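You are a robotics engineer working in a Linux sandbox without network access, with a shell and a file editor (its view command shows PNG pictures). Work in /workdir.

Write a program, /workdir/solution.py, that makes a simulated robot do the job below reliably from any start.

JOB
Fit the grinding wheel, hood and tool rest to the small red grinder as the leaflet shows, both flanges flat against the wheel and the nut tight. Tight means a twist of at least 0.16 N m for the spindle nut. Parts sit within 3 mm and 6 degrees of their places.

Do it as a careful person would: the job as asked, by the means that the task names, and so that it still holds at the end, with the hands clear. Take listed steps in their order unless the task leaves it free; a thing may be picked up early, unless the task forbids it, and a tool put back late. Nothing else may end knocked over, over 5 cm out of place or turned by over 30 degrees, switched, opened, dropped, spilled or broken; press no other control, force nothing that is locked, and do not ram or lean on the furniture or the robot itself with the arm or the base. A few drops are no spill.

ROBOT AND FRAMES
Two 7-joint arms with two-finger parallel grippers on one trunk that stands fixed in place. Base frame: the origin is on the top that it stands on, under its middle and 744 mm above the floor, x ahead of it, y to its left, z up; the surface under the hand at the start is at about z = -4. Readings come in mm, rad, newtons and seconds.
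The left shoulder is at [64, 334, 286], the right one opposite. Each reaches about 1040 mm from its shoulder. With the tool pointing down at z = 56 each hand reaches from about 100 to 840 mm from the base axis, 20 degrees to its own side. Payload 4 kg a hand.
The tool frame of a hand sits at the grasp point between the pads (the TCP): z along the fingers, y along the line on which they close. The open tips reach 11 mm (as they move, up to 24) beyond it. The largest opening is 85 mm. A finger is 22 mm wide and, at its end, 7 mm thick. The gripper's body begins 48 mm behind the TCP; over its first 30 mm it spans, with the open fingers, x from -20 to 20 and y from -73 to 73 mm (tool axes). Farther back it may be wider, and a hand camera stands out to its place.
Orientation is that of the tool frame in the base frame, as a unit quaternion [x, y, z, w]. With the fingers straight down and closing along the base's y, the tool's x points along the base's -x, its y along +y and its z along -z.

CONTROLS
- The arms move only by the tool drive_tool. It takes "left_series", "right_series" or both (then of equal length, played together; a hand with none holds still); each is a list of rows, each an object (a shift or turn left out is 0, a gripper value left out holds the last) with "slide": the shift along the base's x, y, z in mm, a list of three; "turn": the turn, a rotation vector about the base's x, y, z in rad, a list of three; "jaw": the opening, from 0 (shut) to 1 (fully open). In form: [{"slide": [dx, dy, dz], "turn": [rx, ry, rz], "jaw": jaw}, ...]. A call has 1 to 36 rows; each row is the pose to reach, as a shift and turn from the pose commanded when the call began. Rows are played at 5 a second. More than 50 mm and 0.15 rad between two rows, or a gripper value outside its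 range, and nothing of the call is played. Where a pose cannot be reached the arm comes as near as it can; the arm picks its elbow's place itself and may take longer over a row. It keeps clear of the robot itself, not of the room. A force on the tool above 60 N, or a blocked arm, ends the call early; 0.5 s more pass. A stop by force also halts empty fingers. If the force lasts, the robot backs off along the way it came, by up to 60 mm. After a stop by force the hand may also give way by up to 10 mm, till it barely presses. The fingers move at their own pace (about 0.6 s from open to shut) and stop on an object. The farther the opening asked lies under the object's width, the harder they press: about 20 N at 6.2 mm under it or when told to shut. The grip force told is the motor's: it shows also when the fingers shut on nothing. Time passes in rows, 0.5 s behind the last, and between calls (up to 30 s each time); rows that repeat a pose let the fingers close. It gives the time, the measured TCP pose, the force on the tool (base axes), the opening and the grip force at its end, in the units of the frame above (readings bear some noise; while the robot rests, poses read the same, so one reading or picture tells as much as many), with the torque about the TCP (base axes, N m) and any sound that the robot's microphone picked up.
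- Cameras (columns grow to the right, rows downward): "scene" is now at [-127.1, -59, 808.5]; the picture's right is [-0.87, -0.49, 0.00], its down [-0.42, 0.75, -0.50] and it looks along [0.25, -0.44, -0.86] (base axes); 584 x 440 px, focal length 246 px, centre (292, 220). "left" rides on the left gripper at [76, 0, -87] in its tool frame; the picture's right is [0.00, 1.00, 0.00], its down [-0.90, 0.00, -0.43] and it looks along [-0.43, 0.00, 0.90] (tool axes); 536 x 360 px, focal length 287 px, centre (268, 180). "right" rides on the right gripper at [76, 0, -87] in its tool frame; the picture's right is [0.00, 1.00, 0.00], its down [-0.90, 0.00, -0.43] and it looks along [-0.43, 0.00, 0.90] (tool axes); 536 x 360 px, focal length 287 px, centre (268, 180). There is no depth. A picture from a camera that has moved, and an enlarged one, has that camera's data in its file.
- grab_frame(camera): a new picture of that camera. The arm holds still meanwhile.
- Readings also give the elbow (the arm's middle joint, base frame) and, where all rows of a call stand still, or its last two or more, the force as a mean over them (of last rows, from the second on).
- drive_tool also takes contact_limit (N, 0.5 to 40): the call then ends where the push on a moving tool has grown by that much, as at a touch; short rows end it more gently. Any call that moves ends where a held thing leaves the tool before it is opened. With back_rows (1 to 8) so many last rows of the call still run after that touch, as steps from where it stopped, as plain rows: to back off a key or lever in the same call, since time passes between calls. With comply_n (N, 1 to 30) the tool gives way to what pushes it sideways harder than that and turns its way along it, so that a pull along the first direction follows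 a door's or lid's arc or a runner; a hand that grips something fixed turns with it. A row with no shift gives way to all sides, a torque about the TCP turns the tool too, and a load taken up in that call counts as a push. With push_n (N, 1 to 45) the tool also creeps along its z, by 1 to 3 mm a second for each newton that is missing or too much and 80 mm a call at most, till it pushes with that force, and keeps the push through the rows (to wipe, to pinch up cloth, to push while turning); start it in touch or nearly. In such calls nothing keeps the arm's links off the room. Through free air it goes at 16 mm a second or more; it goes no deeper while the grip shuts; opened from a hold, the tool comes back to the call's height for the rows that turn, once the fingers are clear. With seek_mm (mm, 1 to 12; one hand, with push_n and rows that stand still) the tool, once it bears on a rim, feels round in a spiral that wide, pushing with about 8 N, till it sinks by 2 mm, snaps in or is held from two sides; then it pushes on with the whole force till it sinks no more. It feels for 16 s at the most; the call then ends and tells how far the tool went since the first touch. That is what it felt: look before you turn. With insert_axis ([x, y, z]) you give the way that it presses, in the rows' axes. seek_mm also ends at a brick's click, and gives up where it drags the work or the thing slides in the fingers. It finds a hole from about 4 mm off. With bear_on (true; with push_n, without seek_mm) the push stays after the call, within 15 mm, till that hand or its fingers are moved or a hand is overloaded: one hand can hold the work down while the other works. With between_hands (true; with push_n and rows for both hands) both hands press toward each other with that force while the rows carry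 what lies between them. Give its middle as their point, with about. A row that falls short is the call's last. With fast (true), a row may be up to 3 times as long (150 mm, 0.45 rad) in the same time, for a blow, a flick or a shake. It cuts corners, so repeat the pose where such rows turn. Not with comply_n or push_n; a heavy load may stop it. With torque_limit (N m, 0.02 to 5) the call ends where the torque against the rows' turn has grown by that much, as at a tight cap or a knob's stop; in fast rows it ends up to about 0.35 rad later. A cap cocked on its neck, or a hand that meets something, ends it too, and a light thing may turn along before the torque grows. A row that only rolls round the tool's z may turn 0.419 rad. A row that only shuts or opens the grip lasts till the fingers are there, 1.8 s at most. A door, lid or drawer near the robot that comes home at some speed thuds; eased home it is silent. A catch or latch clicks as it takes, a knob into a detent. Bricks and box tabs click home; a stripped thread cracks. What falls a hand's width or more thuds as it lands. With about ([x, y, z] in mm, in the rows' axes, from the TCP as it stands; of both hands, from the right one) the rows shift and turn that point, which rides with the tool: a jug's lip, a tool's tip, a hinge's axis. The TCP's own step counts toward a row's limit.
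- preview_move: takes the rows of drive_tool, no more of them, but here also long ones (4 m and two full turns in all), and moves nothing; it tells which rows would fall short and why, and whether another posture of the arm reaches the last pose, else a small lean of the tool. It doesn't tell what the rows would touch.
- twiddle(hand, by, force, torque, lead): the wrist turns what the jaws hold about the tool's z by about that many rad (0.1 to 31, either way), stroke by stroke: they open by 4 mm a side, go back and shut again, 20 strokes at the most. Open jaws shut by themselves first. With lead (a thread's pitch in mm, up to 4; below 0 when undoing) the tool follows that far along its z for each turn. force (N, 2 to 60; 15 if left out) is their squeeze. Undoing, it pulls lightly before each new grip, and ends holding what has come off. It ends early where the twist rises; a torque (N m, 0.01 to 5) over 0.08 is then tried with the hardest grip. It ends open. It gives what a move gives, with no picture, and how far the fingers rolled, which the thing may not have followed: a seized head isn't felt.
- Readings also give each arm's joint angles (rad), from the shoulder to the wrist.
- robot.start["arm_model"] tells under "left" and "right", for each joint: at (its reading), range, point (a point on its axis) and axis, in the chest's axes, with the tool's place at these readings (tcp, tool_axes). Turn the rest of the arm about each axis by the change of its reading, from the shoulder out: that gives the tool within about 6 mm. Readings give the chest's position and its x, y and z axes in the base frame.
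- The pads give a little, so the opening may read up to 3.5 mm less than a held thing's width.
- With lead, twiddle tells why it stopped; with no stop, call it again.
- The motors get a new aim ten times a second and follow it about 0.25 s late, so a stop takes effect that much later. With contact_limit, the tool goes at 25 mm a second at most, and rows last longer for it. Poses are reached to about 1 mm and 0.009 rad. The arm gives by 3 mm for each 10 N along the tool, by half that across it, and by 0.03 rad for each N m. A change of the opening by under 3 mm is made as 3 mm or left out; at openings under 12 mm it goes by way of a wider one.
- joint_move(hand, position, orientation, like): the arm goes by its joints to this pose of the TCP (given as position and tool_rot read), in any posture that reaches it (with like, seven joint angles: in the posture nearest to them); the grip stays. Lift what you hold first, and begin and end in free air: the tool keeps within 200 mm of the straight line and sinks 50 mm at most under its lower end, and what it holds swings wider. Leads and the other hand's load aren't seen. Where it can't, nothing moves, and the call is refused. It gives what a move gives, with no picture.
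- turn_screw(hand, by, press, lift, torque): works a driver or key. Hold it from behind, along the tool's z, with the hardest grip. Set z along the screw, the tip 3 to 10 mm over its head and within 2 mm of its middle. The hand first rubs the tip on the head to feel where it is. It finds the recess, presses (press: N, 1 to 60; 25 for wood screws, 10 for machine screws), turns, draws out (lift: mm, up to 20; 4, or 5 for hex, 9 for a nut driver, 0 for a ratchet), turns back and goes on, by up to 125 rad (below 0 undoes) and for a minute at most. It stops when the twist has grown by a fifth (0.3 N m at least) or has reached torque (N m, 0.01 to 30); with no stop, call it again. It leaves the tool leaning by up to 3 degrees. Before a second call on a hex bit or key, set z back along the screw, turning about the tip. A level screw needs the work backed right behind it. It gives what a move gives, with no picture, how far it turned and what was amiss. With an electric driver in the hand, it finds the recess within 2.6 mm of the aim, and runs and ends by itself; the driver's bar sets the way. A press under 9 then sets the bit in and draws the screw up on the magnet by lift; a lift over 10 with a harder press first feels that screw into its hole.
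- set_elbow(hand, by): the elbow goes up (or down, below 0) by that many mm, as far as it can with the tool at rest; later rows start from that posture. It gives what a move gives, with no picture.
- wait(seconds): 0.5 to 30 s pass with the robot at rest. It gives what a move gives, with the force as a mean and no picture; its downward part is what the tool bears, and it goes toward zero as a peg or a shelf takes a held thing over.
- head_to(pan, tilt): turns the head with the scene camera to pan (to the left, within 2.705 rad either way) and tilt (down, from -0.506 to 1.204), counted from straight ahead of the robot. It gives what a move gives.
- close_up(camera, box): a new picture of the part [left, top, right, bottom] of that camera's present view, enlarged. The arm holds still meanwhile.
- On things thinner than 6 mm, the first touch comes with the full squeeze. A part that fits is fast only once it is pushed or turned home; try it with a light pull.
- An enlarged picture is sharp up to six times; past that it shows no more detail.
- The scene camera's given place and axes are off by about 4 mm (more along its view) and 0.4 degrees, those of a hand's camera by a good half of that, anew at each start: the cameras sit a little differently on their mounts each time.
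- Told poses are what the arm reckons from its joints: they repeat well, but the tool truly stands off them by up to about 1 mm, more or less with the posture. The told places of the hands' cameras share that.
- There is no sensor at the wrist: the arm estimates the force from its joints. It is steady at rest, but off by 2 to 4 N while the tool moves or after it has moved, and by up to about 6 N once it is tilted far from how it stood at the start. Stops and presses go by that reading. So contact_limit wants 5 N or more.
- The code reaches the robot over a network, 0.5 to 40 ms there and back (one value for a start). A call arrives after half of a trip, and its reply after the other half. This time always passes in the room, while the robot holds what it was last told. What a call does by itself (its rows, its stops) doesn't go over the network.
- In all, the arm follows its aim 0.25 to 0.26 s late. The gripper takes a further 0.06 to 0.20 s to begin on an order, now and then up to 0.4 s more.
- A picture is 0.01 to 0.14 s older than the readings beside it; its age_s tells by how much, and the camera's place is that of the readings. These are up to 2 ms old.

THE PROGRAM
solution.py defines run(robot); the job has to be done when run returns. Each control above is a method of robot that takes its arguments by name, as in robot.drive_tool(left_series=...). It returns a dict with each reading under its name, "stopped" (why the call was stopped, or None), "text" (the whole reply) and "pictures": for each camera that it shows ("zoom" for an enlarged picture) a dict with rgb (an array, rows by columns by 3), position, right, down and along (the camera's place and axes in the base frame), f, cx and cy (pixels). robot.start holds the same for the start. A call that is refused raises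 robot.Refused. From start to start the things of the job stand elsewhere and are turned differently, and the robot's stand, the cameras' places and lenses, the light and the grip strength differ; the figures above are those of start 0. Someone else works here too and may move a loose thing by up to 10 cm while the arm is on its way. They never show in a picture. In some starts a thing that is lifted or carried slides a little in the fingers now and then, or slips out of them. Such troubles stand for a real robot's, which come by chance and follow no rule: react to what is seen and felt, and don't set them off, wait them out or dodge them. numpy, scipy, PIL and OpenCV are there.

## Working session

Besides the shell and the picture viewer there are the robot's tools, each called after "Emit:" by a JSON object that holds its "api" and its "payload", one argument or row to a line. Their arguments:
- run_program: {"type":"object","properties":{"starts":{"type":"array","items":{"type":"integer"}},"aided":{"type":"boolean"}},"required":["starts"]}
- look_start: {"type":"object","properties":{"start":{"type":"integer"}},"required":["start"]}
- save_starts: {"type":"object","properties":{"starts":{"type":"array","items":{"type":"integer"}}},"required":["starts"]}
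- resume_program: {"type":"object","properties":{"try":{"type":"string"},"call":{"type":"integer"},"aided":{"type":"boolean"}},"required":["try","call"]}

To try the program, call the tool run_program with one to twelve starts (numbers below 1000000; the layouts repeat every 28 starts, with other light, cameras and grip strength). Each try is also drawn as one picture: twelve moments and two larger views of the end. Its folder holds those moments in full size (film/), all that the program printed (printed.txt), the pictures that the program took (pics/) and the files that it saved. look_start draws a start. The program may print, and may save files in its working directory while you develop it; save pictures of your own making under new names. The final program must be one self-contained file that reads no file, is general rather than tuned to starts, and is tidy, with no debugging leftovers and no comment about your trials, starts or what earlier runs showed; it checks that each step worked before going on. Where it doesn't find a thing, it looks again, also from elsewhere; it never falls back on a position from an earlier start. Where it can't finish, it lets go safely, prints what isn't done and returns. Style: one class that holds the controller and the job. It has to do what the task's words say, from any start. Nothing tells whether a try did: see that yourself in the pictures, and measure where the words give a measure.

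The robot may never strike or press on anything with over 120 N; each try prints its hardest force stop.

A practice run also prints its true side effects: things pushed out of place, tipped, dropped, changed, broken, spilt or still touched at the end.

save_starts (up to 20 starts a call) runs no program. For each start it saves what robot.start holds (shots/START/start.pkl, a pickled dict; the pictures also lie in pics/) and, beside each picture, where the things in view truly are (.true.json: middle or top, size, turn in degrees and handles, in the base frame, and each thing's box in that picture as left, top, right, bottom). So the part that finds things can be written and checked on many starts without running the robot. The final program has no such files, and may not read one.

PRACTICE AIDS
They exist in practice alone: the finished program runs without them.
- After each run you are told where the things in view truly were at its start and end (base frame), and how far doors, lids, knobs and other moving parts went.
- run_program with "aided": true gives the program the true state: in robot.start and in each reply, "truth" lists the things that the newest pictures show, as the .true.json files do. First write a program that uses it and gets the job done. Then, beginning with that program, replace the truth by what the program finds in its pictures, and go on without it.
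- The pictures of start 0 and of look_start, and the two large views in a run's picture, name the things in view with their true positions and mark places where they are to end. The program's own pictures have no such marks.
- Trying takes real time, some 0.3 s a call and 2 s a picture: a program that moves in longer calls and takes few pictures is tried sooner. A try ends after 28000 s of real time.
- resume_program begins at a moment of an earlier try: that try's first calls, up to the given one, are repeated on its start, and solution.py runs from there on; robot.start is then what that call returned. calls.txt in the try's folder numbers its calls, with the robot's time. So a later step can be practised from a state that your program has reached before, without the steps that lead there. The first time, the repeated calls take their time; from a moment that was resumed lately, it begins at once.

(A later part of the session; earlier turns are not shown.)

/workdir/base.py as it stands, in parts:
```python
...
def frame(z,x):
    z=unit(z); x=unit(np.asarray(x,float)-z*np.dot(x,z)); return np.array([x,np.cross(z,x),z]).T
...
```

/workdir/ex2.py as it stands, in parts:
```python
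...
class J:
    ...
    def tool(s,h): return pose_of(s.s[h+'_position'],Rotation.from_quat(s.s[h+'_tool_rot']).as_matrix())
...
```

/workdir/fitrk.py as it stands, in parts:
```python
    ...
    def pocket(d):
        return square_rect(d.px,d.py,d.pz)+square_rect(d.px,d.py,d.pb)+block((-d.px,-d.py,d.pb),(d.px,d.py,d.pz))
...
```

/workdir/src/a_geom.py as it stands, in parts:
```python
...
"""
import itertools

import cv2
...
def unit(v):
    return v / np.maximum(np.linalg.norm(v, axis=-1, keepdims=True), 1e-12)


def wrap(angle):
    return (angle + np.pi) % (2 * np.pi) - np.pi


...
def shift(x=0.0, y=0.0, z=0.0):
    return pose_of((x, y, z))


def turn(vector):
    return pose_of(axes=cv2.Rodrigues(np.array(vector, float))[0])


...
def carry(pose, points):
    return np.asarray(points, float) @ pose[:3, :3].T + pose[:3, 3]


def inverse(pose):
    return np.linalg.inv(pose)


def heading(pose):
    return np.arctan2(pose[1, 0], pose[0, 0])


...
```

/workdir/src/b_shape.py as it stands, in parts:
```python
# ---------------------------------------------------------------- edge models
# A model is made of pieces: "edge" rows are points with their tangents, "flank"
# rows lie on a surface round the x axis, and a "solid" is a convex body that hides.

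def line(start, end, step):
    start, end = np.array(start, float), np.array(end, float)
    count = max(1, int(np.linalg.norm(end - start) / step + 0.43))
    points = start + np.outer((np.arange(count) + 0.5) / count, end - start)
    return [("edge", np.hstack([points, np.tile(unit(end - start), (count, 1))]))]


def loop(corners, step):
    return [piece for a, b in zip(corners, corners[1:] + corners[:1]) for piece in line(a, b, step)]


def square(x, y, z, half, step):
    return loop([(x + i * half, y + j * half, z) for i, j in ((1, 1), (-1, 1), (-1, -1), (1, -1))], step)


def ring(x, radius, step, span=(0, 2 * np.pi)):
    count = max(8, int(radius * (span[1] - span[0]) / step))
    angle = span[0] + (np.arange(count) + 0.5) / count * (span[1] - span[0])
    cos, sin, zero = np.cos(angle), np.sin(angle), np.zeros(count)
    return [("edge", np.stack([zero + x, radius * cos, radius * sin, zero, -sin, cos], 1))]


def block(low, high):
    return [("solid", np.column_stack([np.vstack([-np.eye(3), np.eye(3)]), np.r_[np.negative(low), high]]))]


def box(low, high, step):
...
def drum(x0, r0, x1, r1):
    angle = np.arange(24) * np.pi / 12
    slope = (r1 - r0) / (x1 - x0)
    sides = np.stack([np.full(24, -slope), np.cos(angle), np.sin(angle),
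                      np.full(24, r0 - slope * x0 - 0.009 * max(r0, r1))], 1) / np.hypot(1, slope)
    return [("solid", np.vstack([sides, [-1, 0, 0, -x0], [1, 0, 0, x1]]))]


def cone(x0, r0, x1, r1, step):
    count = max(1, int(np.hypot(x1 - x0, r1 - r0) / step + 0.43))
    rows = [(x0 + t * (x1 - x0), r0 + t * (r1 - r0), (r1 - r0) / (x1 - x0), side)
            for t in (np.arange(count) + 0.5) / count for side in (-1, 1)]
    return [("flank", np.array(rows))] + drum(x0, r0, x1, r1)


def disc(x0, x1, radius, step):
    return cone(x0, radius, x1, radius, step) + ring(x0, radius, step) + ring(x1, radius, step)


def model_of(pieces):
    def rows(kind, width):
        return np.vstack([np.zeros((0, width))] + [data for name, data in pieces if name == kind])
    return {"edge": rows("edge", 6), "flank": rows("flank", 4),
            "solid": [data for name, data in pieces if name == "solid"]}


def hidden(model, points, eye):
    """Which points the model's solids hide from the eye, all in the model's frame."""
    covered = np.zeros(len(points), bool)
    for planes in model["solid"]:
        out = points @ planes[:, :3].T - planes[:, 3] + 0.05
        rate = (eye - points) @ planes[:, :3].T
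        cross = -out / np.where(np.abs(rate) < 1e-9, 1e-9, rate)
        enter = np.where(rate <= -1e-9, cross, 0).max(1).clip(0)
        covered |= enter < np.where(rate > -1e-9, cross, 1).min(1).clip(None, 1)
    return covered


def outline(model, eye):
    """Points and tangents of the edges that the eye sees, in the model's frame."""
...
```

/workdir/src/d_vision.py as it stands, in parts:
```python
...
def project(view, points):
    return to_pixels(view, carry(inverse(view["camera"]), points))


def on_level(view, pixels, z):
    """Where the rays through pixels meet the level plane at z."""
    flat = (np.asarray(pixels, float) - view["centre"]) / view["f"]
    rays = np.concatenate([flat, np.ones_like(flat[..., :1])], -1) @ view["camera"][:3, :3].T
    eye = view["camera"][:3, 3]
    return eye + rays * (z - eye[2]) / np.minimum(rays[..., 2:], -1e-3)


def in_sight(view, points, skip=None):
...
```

```bash
cd /workdir && mkdir -p old && cp -r src old/src1 && python - <<'E'
import re
p='src/a_geom.py'; s=open(p).read()
s=s.replace('import itertools\n','import collections\nimport functools\nimport itertools\n')
s=s.rstrip()+'''


DOWN, ABOUT_FACE = turn(np.pi * X), turn(np.pi * Z)


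'''
open(p,'w').write(s)

p='src/b_shape.py'; s=open(p).read()
s=s.replace('''# A model is made of pieces: "edge" rows are points with their tangents, "flank"
# rows lie on a surface round the x axis, and a "solid" is a convex body that hides.
''','''# A model is made of pieces: "edge" rows are points with their tangents, "flank" rows lie on
# a surface round the x axis, "paint" rows are points whose colour differs from the bench's by
# one of the tints, and a "solid" is a convex body that hides things and stands in the way.

TINTS = {"red": (3.3, -3.3, 0), "green": (-3.3, 3.3, 0), "grey": (-4, 0, 4), "yellow": (0, 4, -4),
         "pale": (0.8, 0.8, 0.8)}

''')
s=s.replace('''def square(x, y, z, half, step):
    return loop([(x + i * half, y + j * half, z) for i, j in ((1, 1), (-1, 1), (-1, -1), (1, -1))], step)
''','''def oblong(x, y, z, half_x, half_y, step):
    return loop([(x + i * half_x, y + j * half_y, z) for i, j in ((1, 1), (-1, 1), (-1, -1), (1, -1))], step)


def paint(tint, *coordinates):
    return [("paint", np.array(list(itertools.product(*coordinates, [list(TINTS).index(tint)])), float))]
''')
s=s.replace('''"flank": rows("flank", 4),
''','''"flank": rows("flank", 4), "paint": rows("paint", 4),
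''')
s=s.replace('''def hidden(model, points, eye):''','''def gaps(model, pose, points):
    """How far points in the base frame are, at least, from the model's solids."""
    local = carry(inverse(pose), points).astype(np.float32)
    apart = [(planes[:, :3].astype(np.float32) @ local.T - planes[:, 3:].astype(np.float32)).max(0)
             for planes in model["solid"]]
    return np.min(apart, 0) * np.linalg.norm(pose[:3, 0])


def hidden(model, points, eye):''')
open(p,'w').write(s)
E
cat > src/c_kit.py <<'E'
# ---------------------------------------------------------------- the kit, at its nominal size
# The grinder's frame has its origin in the spindle's shoulder, x out along the spindle and z up.
# Every part's frame lies parallel to it once the part is fitted.

SPINDLE_HEIGHT, THREAD_START, SPINDLE_END, PITCH = 99.0, 64.5, 67.3, 1.75
SOCKET_X, SOCKET_Y, SOCKET_TOP, PLATE_TOP, BOARD = 32.0, 82.5, -31.5, -93.0, 9.0


def grinder_model():
    pieces = cone(0, 6.35, 48, 6.35, 2) + ring(48, 6.35, 1.5) + drum(48, 6.35, THREAD_START, 6.35)
    pieces += cone(THREAD_START, 5, SPINDLE_END, 5, 1) + ring(SPINDLE_END, 5, 1) + disc(-12, 0, 9.5, 2)
    pieces += cone(-26, 22.1, -12, 19.05, 2) + ring(-12, 19.05, 3) + ring(-26, 22.1, 3)
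    pieces += cone(-39.5, 46, -26, 22.1, 5) + drum(-48, 50.2, -39.5, 46)
    pieces += cone(-190, 50.2, -48, 50.2, 6) + drum(-208, 35, -190, 50.2)
    pieces += block((-170, -39, PLATE_TOP), (-60, 39, -30)) + block((-28, -8, 22), (-12, 8, 40))
    for y in (-SOCKET_Y, SOCKET_Y):
        pieces += box((SOCKET_X - 11, y - 11, PLATE_TOP), (SOCKET_X + 11, y + 11, SOCKET_TOP), 3)
        pieces += oblong(SOCKET_X, y, SOCKET_TOP, 7.7, 7.7, 2)
    pieces += oblong(-75.75, 0, PLATE_TOP, 135.25, 94.8, 6)
    pieces += block((-211, -94.8, -SPINDLE_HEIGHT), (59.5, 94.8, PLATE_TOP))
    pieces += paint("red", (-180, -140, -100, -55), (-30, 30), [0]) + paint("red", [-20], [0], [0])
    return model_of(pieces + paint("grey", (10, 50), (-55, 0, 55), [PLATE_TOP]))


def bored(pieces, faces, bore):
    return model_of(pieces + ring(faces[0], bore, 1.2) + ring(faces[1], bore, 1.2))


def flange_model(hub_side):
    pieces = disc(-2.5, 2.5, 24, 2) + disc(*sorted((2.5 * hub_side, 7.5 * hub_side)), 12.1, 1.5)
    return bored(pieces + paint("yellow", [0], (-12, 12), (-12, 12)), (-2.5 * hub_side, 7.5 * hub_side), 7.3)


def hood_model():
    span = (0.012, 2.176)
    pieces = ring(-16, 74, 3, span) + ring(16, 74, 3, span) + ring(-16, 56.8, 3, span)
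    for angle in span:
        out = np.array([0, np.cos(angle), np.sin(angle)])
        pieces += line(74 * out - 16 * X, 74 * out + 16 * X, 2) + line(74 * out - 16 * X, 57 * out - 16 * X, 3)
    cuts = np.linspace(*span, 17)
    for start, end in zip(cuts, cuts[1:]):
        out = np.array([0, np.cos((start + end) / 2), np.sin((start + end) / 2)])
        pieces += paint("red", [0], [73 * out[1]], [73 * out[2]])
        for inner, x in ((71, 16), (57.1, -14)):
            pieces.append(("solid", np.array([
                [*out, 73.75], [*-out, -inner], [-1, 0, 0, 16], [1, 0, 0, x],
                [0, np.sin(start), -np.cos(start), 0.04], [0, -np.sin(end), np.cos(end), 0.04]])))
    return model_of(pieces + box((-6, SOCKET_Y - 6, -54.5), (6, SOCKET_Y + 6, 13), 3))


GRINDER = grinder_model()
COLLAR = bored(disc(-6.75, 6.75, 11.5, 1.2) + paint("grey", [0], (-6, 6), (-6, 6)), (-6.75, 6.75), 7.3)
BUSH = bored(disc(-7, 7, 9.8, 1.2) + ring(-7.8, 9, 1.2) + ring(7.8, 9, 1.2) + drum(-7.8, 9, 7.8, 9)
             + paint("green", [0], (-5, 5), (-5, 5)), (-7.8, 7.8), 7.3)
NUT = bored(cone(-5.5, 16.8, 5.5, 16.8, 1.5) + ring(-6.5, 15.8, 1.5) + ring(6.5, 15.8, 1.5)
            + drum(-6.5, 15.8, 6.5, 15.8) + paint("grey", [0], (-8, 8), (-8, 8)), (-6.5, 6.5), 6.25)
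WHEEL = bored(disc(-8, 8, 62.5, 4) + paint("pale", [0], (-37, 37), (-37, 37)), (-8, 8), 10.5)
REST = model_of(box((-24, -16, -10), (24, 16, 0), 2) + box((-24, -16, 0), (24, -13.2, 4.8), 2)
                + box((-6, -5.5, -53), (6, 6.5, -10), 2) + paint("grey", (-17, 0, 17), (-9, 9), [-5]))
HOLDER = model_of(box((-75, -40, 0), (75, 40, BOARD), 4) + box((-61, -11, BOARD), (-39, 11, 34), 3)
                  + box((39, -11, BOARD), (61, 11, 34), 3))
LEAFLET = model_of(loop([(-210, -96, 2), (210, -96, 2), (210, 92, 265), (-210, 92, 265)], 12)
                   + [piece for t in (0.03, 0.97)
                      for piece in paint("pale", np.linspace(-200, 200, 7), [188 * t - 96], [265 * t])]
                   + [("solid", np.array([[1, 0, 0, 210], [-1, 0, 0, 210], [0, 1, 0, 96], [0, 0, 1, 265],
                                          [0, 0, -1, 0], [0, -0.8135, 0.5815, 79.2]]))])

# A part: its model, where it sits on the grinder, how wide it is between the fingers, and for those
# that go on the spindle their radius, their faces and their pocket (middle, half length, half width, top).
Part = collections.namedtuple("Part", "model seat width radius faces pocket", defaults=[None] * 3)
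PARTS = {
    "collar": Part(COLLAR, (6.75, 0, 0), 23, 11.5, (-6.75, 6.75), (-124.3, 11.3, 14, 13.8)),
    "inner flange": Part(flange_model(-1), (21, 0, 0), 48, 24, (-7.5, 2.5), (-79.9, 7, 24, 19)),
    "bush": Part(BUSH, (31.3, 0, 0), 19.6, 9.8, (-7.8, 7.8), (-35, 12.1, 12.6, 13.1)),
    "wheel": Part(WHEEL, (31.5, 0, 0), 16, 62.5, (-8, 8), (115.5, 12.5, 53, 32)),
    "outer flange": Part(flange_model(1), (42, 0, 0), 48, 24, (-2.5, 7.5), (15.2, 7, 24, 19)),
    "nut": Part(NUT, (56, 0, 0), 34, 17, (-6.5, 6.5), (60.5, 11.1, 18.1, 15.7)),
    "hood": Part(hood_model(), (SOCKET_X, 0, 0), 32),
    "tool rest": Part(REST, (SOCKET_X, -SOCKET_Y - 0.5, -1.5), 48),
}
STACK = [name for name, part in PARTS.items() if part.pocket]


def rack_model():
    pieces = box((-150, -55, 0), (150, 55, BOARD), 8)
    pieces += paint("yellow", np.linspace(-135, 135, 6), (-42, 42), [BOARD])
    for x, half_x, half_y, top in (PARTS[name].pocket for name in STACK):
        pieces += oblong(x, 0, top, half_x, half_y, 6) + block((x - half_x, -half_y, 0), (x + half_x, half_y, top))
    return model_of(pieces)


def in_rack(name):
    return shift(PARTS[name].pocket[0], 0, BOARD + PARTS[name].radius)


RACK = rack_model()


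E
python - <<'E'
p='/workdir/src/d_vision.py'; s=open(p).read()
s=s.rstrip()+'''


def cue_maps(view, slack, bench):
    """Maps of where edges of eight directions lie within slack pixels, followed by one for each tint."""
    tone = view["tone"]
    across, down = cv2.Sobel(tone, -1, 1, 0) / 4, cv2.Sobel(tone, -1, 0, 1) / 4
    spot = cv2.getStructuringElement(cv2.MORPH_ELLIPSE, (2 * int(slack) + 1,) * 2)
    maps = []
    for cos, sin in ((np.cos(angle), np.sin(angle)) for angle in np.arange(8) * np.pi / 8):
        slope = (np.linalg.norm(across * cos + down * sin, axis=2)
                 - 1.5 * np.linalg.norm(down * cos - across * sin, axis=2)).clip(0)
        near = cv2.GaussianBlur(cv2.dilate(slope ** 2 / (slope ** 2 + 0.08 ** 2), spot), (0, 0), slack / 2)
        maps.append(near - 0.8 * cv2.blur(near, (int(12 * slack),) * 2))
    grid = np.stack(np.meshgrid(np.arange(4, tone.shape[1], 8), np.arange(4, tone.shape[0], 8)), -1)
    ground = on_level(view, grid, bench + 15)
    clear = in_sight(view, ground)
    close = clear & (np.linalg.norm((ground - view["camera"][:3, 3])[..., :2], axis=-1) < 600)
    ground_tone = np.median(tone[4::8, 4::8][close | ~close.any()], 0)
    maps += [cv2.GaussianBlur(((tone - ground_tone) @ tint).clip(0, 1), (0, 0), slack / 2) - 0.3
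             for tint in TINTS.values()]
    maps = np.array(maps, np.float32) * cv2.resize(clear.astype(np.float32), tone.shape[1::-1])
    maps[:, [0, -1]] = 0
    return maps


def cues(view, members, pose, count=70):
    """Points of a thing in the base frame, each with the number of the map that should show it."""
    edges, paints = [], []
    for model, local in members:
        placed = pose @ local
        points, tangents = outline(model, carry(inverse(placed), view["camera"][:3, 3]))
        along = project(view, carry(placed, points + 0.1 * tangents)) - project(view, carry(placed, points))
        direction = np.round(np.arctan2(along[:, 0], -along[:, 1]) * 8 / np.pi) % 8
        edges.append(np.column_stack([carry(placed, points), direction]))
        paints.append(np.column_stack([carry(placed, model["paint"][:, :3]), model["paint"][:, 3] + 8]))
    edges = np.vstack(edges)
    return edges[np.linspace(0, len(edges) - 1, count).astype(int)], np.vstack(paints)


def search(view, members, stances, bench, slack, centre, radius, keep=5):
    """The likeliest poses of a thing that stands within radius of centre in one of the stances, which
    are its poses at x = y = 0. Members are its (model, pose) pairs. Slack is the search's grain in mm."""
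    eye, height = view["camera"][:3, 3], view["rgb"].shape[0]
    zoom = view["f"] / np.linalg.norm(eye - (*centre[:2], bench))
    slack = max(slack, 1.5 / zoom)
    maps = cue_maps(view, slack * zoom, bench)
    maps = maps.reshape(-1, maps.shape[2])
    back = inverse(view["camera"])
    tiles = int(np.ceil(4 * radius / (eye[2] - bench)))
    strips = np.array_split(np.arange(-radius, radius + 1, 1.2 * slack), tiles)
    found = []
    for xs, ys in itertools.product(strips, repeat=2):
        places = np.stack(np.meshgrid(xs + centre[0], ys + centre[1], [0.0]), -1).reshape(-1, 3)
        places = places[np.linalg.norm(places[:, :2] - centre[:2], axis=1) <= radius]
        places = places[in_sight(dict(view, screens=()), places + bench * Z)][:32000]
        if not len(places):
            continue
        middle = places.mean(0)
        offsets = ((places - middle) @ back[:3, :3].T).astype(np.float32)
        for stance in stances:
            edges, paints = cues(view, members, shift(*middle) @ stance)
            rows = np.vstack([edges, paints])
            weights = np.r_[np.full(len(edges), 1 / len(edges)), np.full(len(paints), 0.5 / len(paints))]
            x, y, z = offsets.T[:, :, None] + carry(back, rows[:, :3]).T[:, None].astype(np.float32)
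            scale = np.float32(view["f"]) / np.maximum(z, 1)
            across = x * scale + np.float32(view["centre"][0] - 0.5)
            down = (y * scale + np.float32(view["centre"][1] - 0.5)).clip(0, height - 1)
            scores = cv2.remap(maps, across, down + (height * rows[:, 3]).astype(np.float32),
                               cv2.INTER_NEAREST) @ weights.astype(np.float32)
            found.append((scores.max(), shift(*places[scores.argmax()]) @ stance))
    best = []
    for score, pose in sorted(found, key=lambda entry: -entry[0]):
        if len(best) < keep and all(np.linalg.norm(pose[:3, 3] - other[:3, 3]) > 4 * slack
                                    or np.linalg.norm(pose[:3, :3] - other[:3, :3]) > 0.6 for _, other in best):
            best.append((score, pose))
    return best


'''
open(p,'w').write(s)
E
cat > src/e_arm.py <<'E'
# ---------------------------------------------------------------- the robot

UPPER_ARM, FOREARM, HAND, FULL_OPENING = 420.8, 314.3, 309.6, 85.0
JOINT_SIGNS = {"right": np.array([1, 1, -1, 1, -1, 1, -1]), "left": np.array([-1, 1, 1, 1, 1, 1, 1])}
SWIVELS = np.linspace(-1.0, 1.0, 11)
TRUNK = model_of(block((-80, -48, 0), (50, 48, 170)) + block((-200, -25, 170), (25, 25, 700))
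                 + block((-260, -110, 700), (-40, 110, 900)))
COLUMN = model_of(drum(0, 50, 700, 50) + drum(0, 75, 8, 75))
BENCH = model_of(block((-3000, -3000, -100), (3000, 3000, 0)))


def tip_reach(width):
    """How far the finger tips stand beyond the TCP at this opening."""
    return np.sqrt(57.5 ** 2 - (width / 2 - 5.7) ** 2) - 33.4


@functools.lru_cache(None)
def fingers(width):
    """The gripper as its own camera sees it, in the tool's frame."""
    tip, half, pieces = tip_reach(width), width / 2, []
    for side in (-1, 1):
        inner, seam, outer, root = side * half, side * (half + 1.6), side * (half + 6.65), tip - 37.5
        for y in (inner, seam, outer):
            pieces += line((11, y, root + 1), (11, y, tip - 3), 2)
        pieces += line((-11, inner, root + 12), (-11, inner, tip - 3), 2)
        pieces += line((-8, inner, tip), (8, inner, tip), 2) + line((-10, inner, root), (10, inner, root), 2)
        for z in (root, tip - 3.45):
            pieces += line((11, seam, z), (11, outer, z), 1)
        for x, near, far, low, high in ((11, 0, 6.65, root, tip), (9, 6.65, 14, root, tip - 17),
                                        (19.5, 3, 45, -80, root - 1)):
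            y = sorted((side * (half + near), side * (half + far)))
            pieces += block((-x, y[0], low), (x, y[1], high))
    return model_of(pieces)


def hand_balls(width):
    """Balls that wrap the hand, in the tool's frame: place, radius and the room wanted round each."""
    tip, half = tip_reach(width), width / 2
    rows = [(0, 0, z, 46, 35) for z in range(-120, -320, -48)]
    for side in (-1, 1):
        rows += [(x, side * (half + y), tip - z, 1, 3) for x in (-10, 0, 10) for y in (1, 6) for z in (1, 16, 36)]
        rows += [(0, side * (half + 9), tip - 28, 7, 5), (0, side * (half + 15), tip - 50, 14, 6)]
        rows += [(x, side * y, -50, 2, 6) for x in (-18, 18) for y in (8, 35, 62)]
        rows += [(0, side * y, -75, 22, 12) for y in (16, 51)] + [(70, side * 25, -105, 28, 25)]
    return np.array(rows, float)


def roll_bend_roll(axes):
    return np.stack([np.arctan2(axes[..., 1, 2], axes[..., 0, 2]), np.arccos(axes[..., 2, 2].clip(-1, 1)),
                     np.arctan2(axes[..., 2, 1], -axes[..., 2, 0])], -1)


def solve_arm(shoulder, tools):
    """Joint angles by tool pose and swivel of the elbow, and the wrist's distance by tool pose."""
    wrists = tools[:, :3, 3] - HAND * tools[:, :3, 2] - shoulder
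    distance = np.linalg.norm(wrists, axis=1)
    span = distance.clip(110, UPPER_ARM + FOREARM - 0.01)[:, None, None]
    out = unit(wrists)[:, None]
    side = unit(np.cross(Z, out))
    along = (UPPER_ARM ** 2 - FOREARM ** 2 + span ** 2) / (2 * span)
    bow = np.cos(SWIVELS)[:, None] * np.cross(out, side) + np.sin(SWIVELS)[:, None] * side
    elbows = along * out + np.sqrt(UPPER_ARM ** 2 - along ** 2) * bow
    upper, fore = unit(elbows), unit(wrists[:, None] - elbows)
    hinge = unit(np.cross(upper, fore))
    wrist_axes = np.stack([np.cross(hinge, fore), hinge, fore], -2) @ (tools[:, None, :3, :3] * [-1, -1, 1])
    return np.concatenate([roll_bend_roll(np.stack([np.cross(hinge, upper), hinge, upper], -1)),
                           np.arccos((upper * fore).sum(-1, keepdims=True).clip(-1, 1)),
                           roll_bend_roll(wrist_axes)], -1), distance


def squeeze(room, wanted):
    """A cost that is 0 with the room wanted, 1 with none, and soars beyond."""
    lack = 1 - room / wanted
    return lack.clip(0, 1) ** 2 + (lack > 1) * (8 + 2 * lack)


def strain(shoulder, courses):
    """How hard each course, a series of tool poses, is on the joints; and the posture to begin it in."""
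    joints, distance = solve_arm(shoulder, courses.reshape(-1, 4, 4))
    joints = joints.reshape(*courses.shape[:2], len(SWIVELS), 7)
    distance = distance.reshape(*courses.shape[:2], 1)
    rolls = np.abs(np.unwrap(joints[..., 4::2], axis=1))
    cost = (squeeze(distance - 249, 35) + squeeze(726 - distance, 50) + squeeze(2.0 - joints[..., 5], 0.2)
            + squeeze(joints[..., 5] - 0.15, 0.3) + squeeze(2.98 - rolls, 0.3).sum(-1)).max(1) + SWIVELS ** 2
    return cost.min(1), joints[np.arange(len(cost)), 0, cost.argmin(1)]


def polar(shoulder, tool, last_joint):
    """A tool pose as the wrist's bearing, distance and height, and the tool's tilt and spin seen from
    there. The spin is counted the way the last joint is wound."""
    wrist = tool[:3, 3] - HAND * tool[:3, 2] - shoulder
    bearing = np.arctan2(wrist[1], wrist[0])
    upright = turn(-bearing * Z) @ tool @ DOWN
    tilt = unit(np.cross(Z, upright[:3, 2])) * np.arccos(upright[2, 2].clip(-1, 1))
    spin = wrap(heading(turn(-tilt) @ upright) + last_joint) - last_joint
    return np.array([bearing, np.hypot(*wrist[:2]), wrist[2], *tilt[:2], spin])


def from_polar(shoulder, values):
    bearing, distance, height, tilt_x, tilt_y, spin = values
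    return (shift(*shoulder) @ turn(bearing * Z) @ shift(distance, 0, height) @ turn((tilt_x, tilt_y, 0))
            @ turn(spin * Z) @ DOWN @ shift(z=HAND))


E
```

```text
(no output)
```

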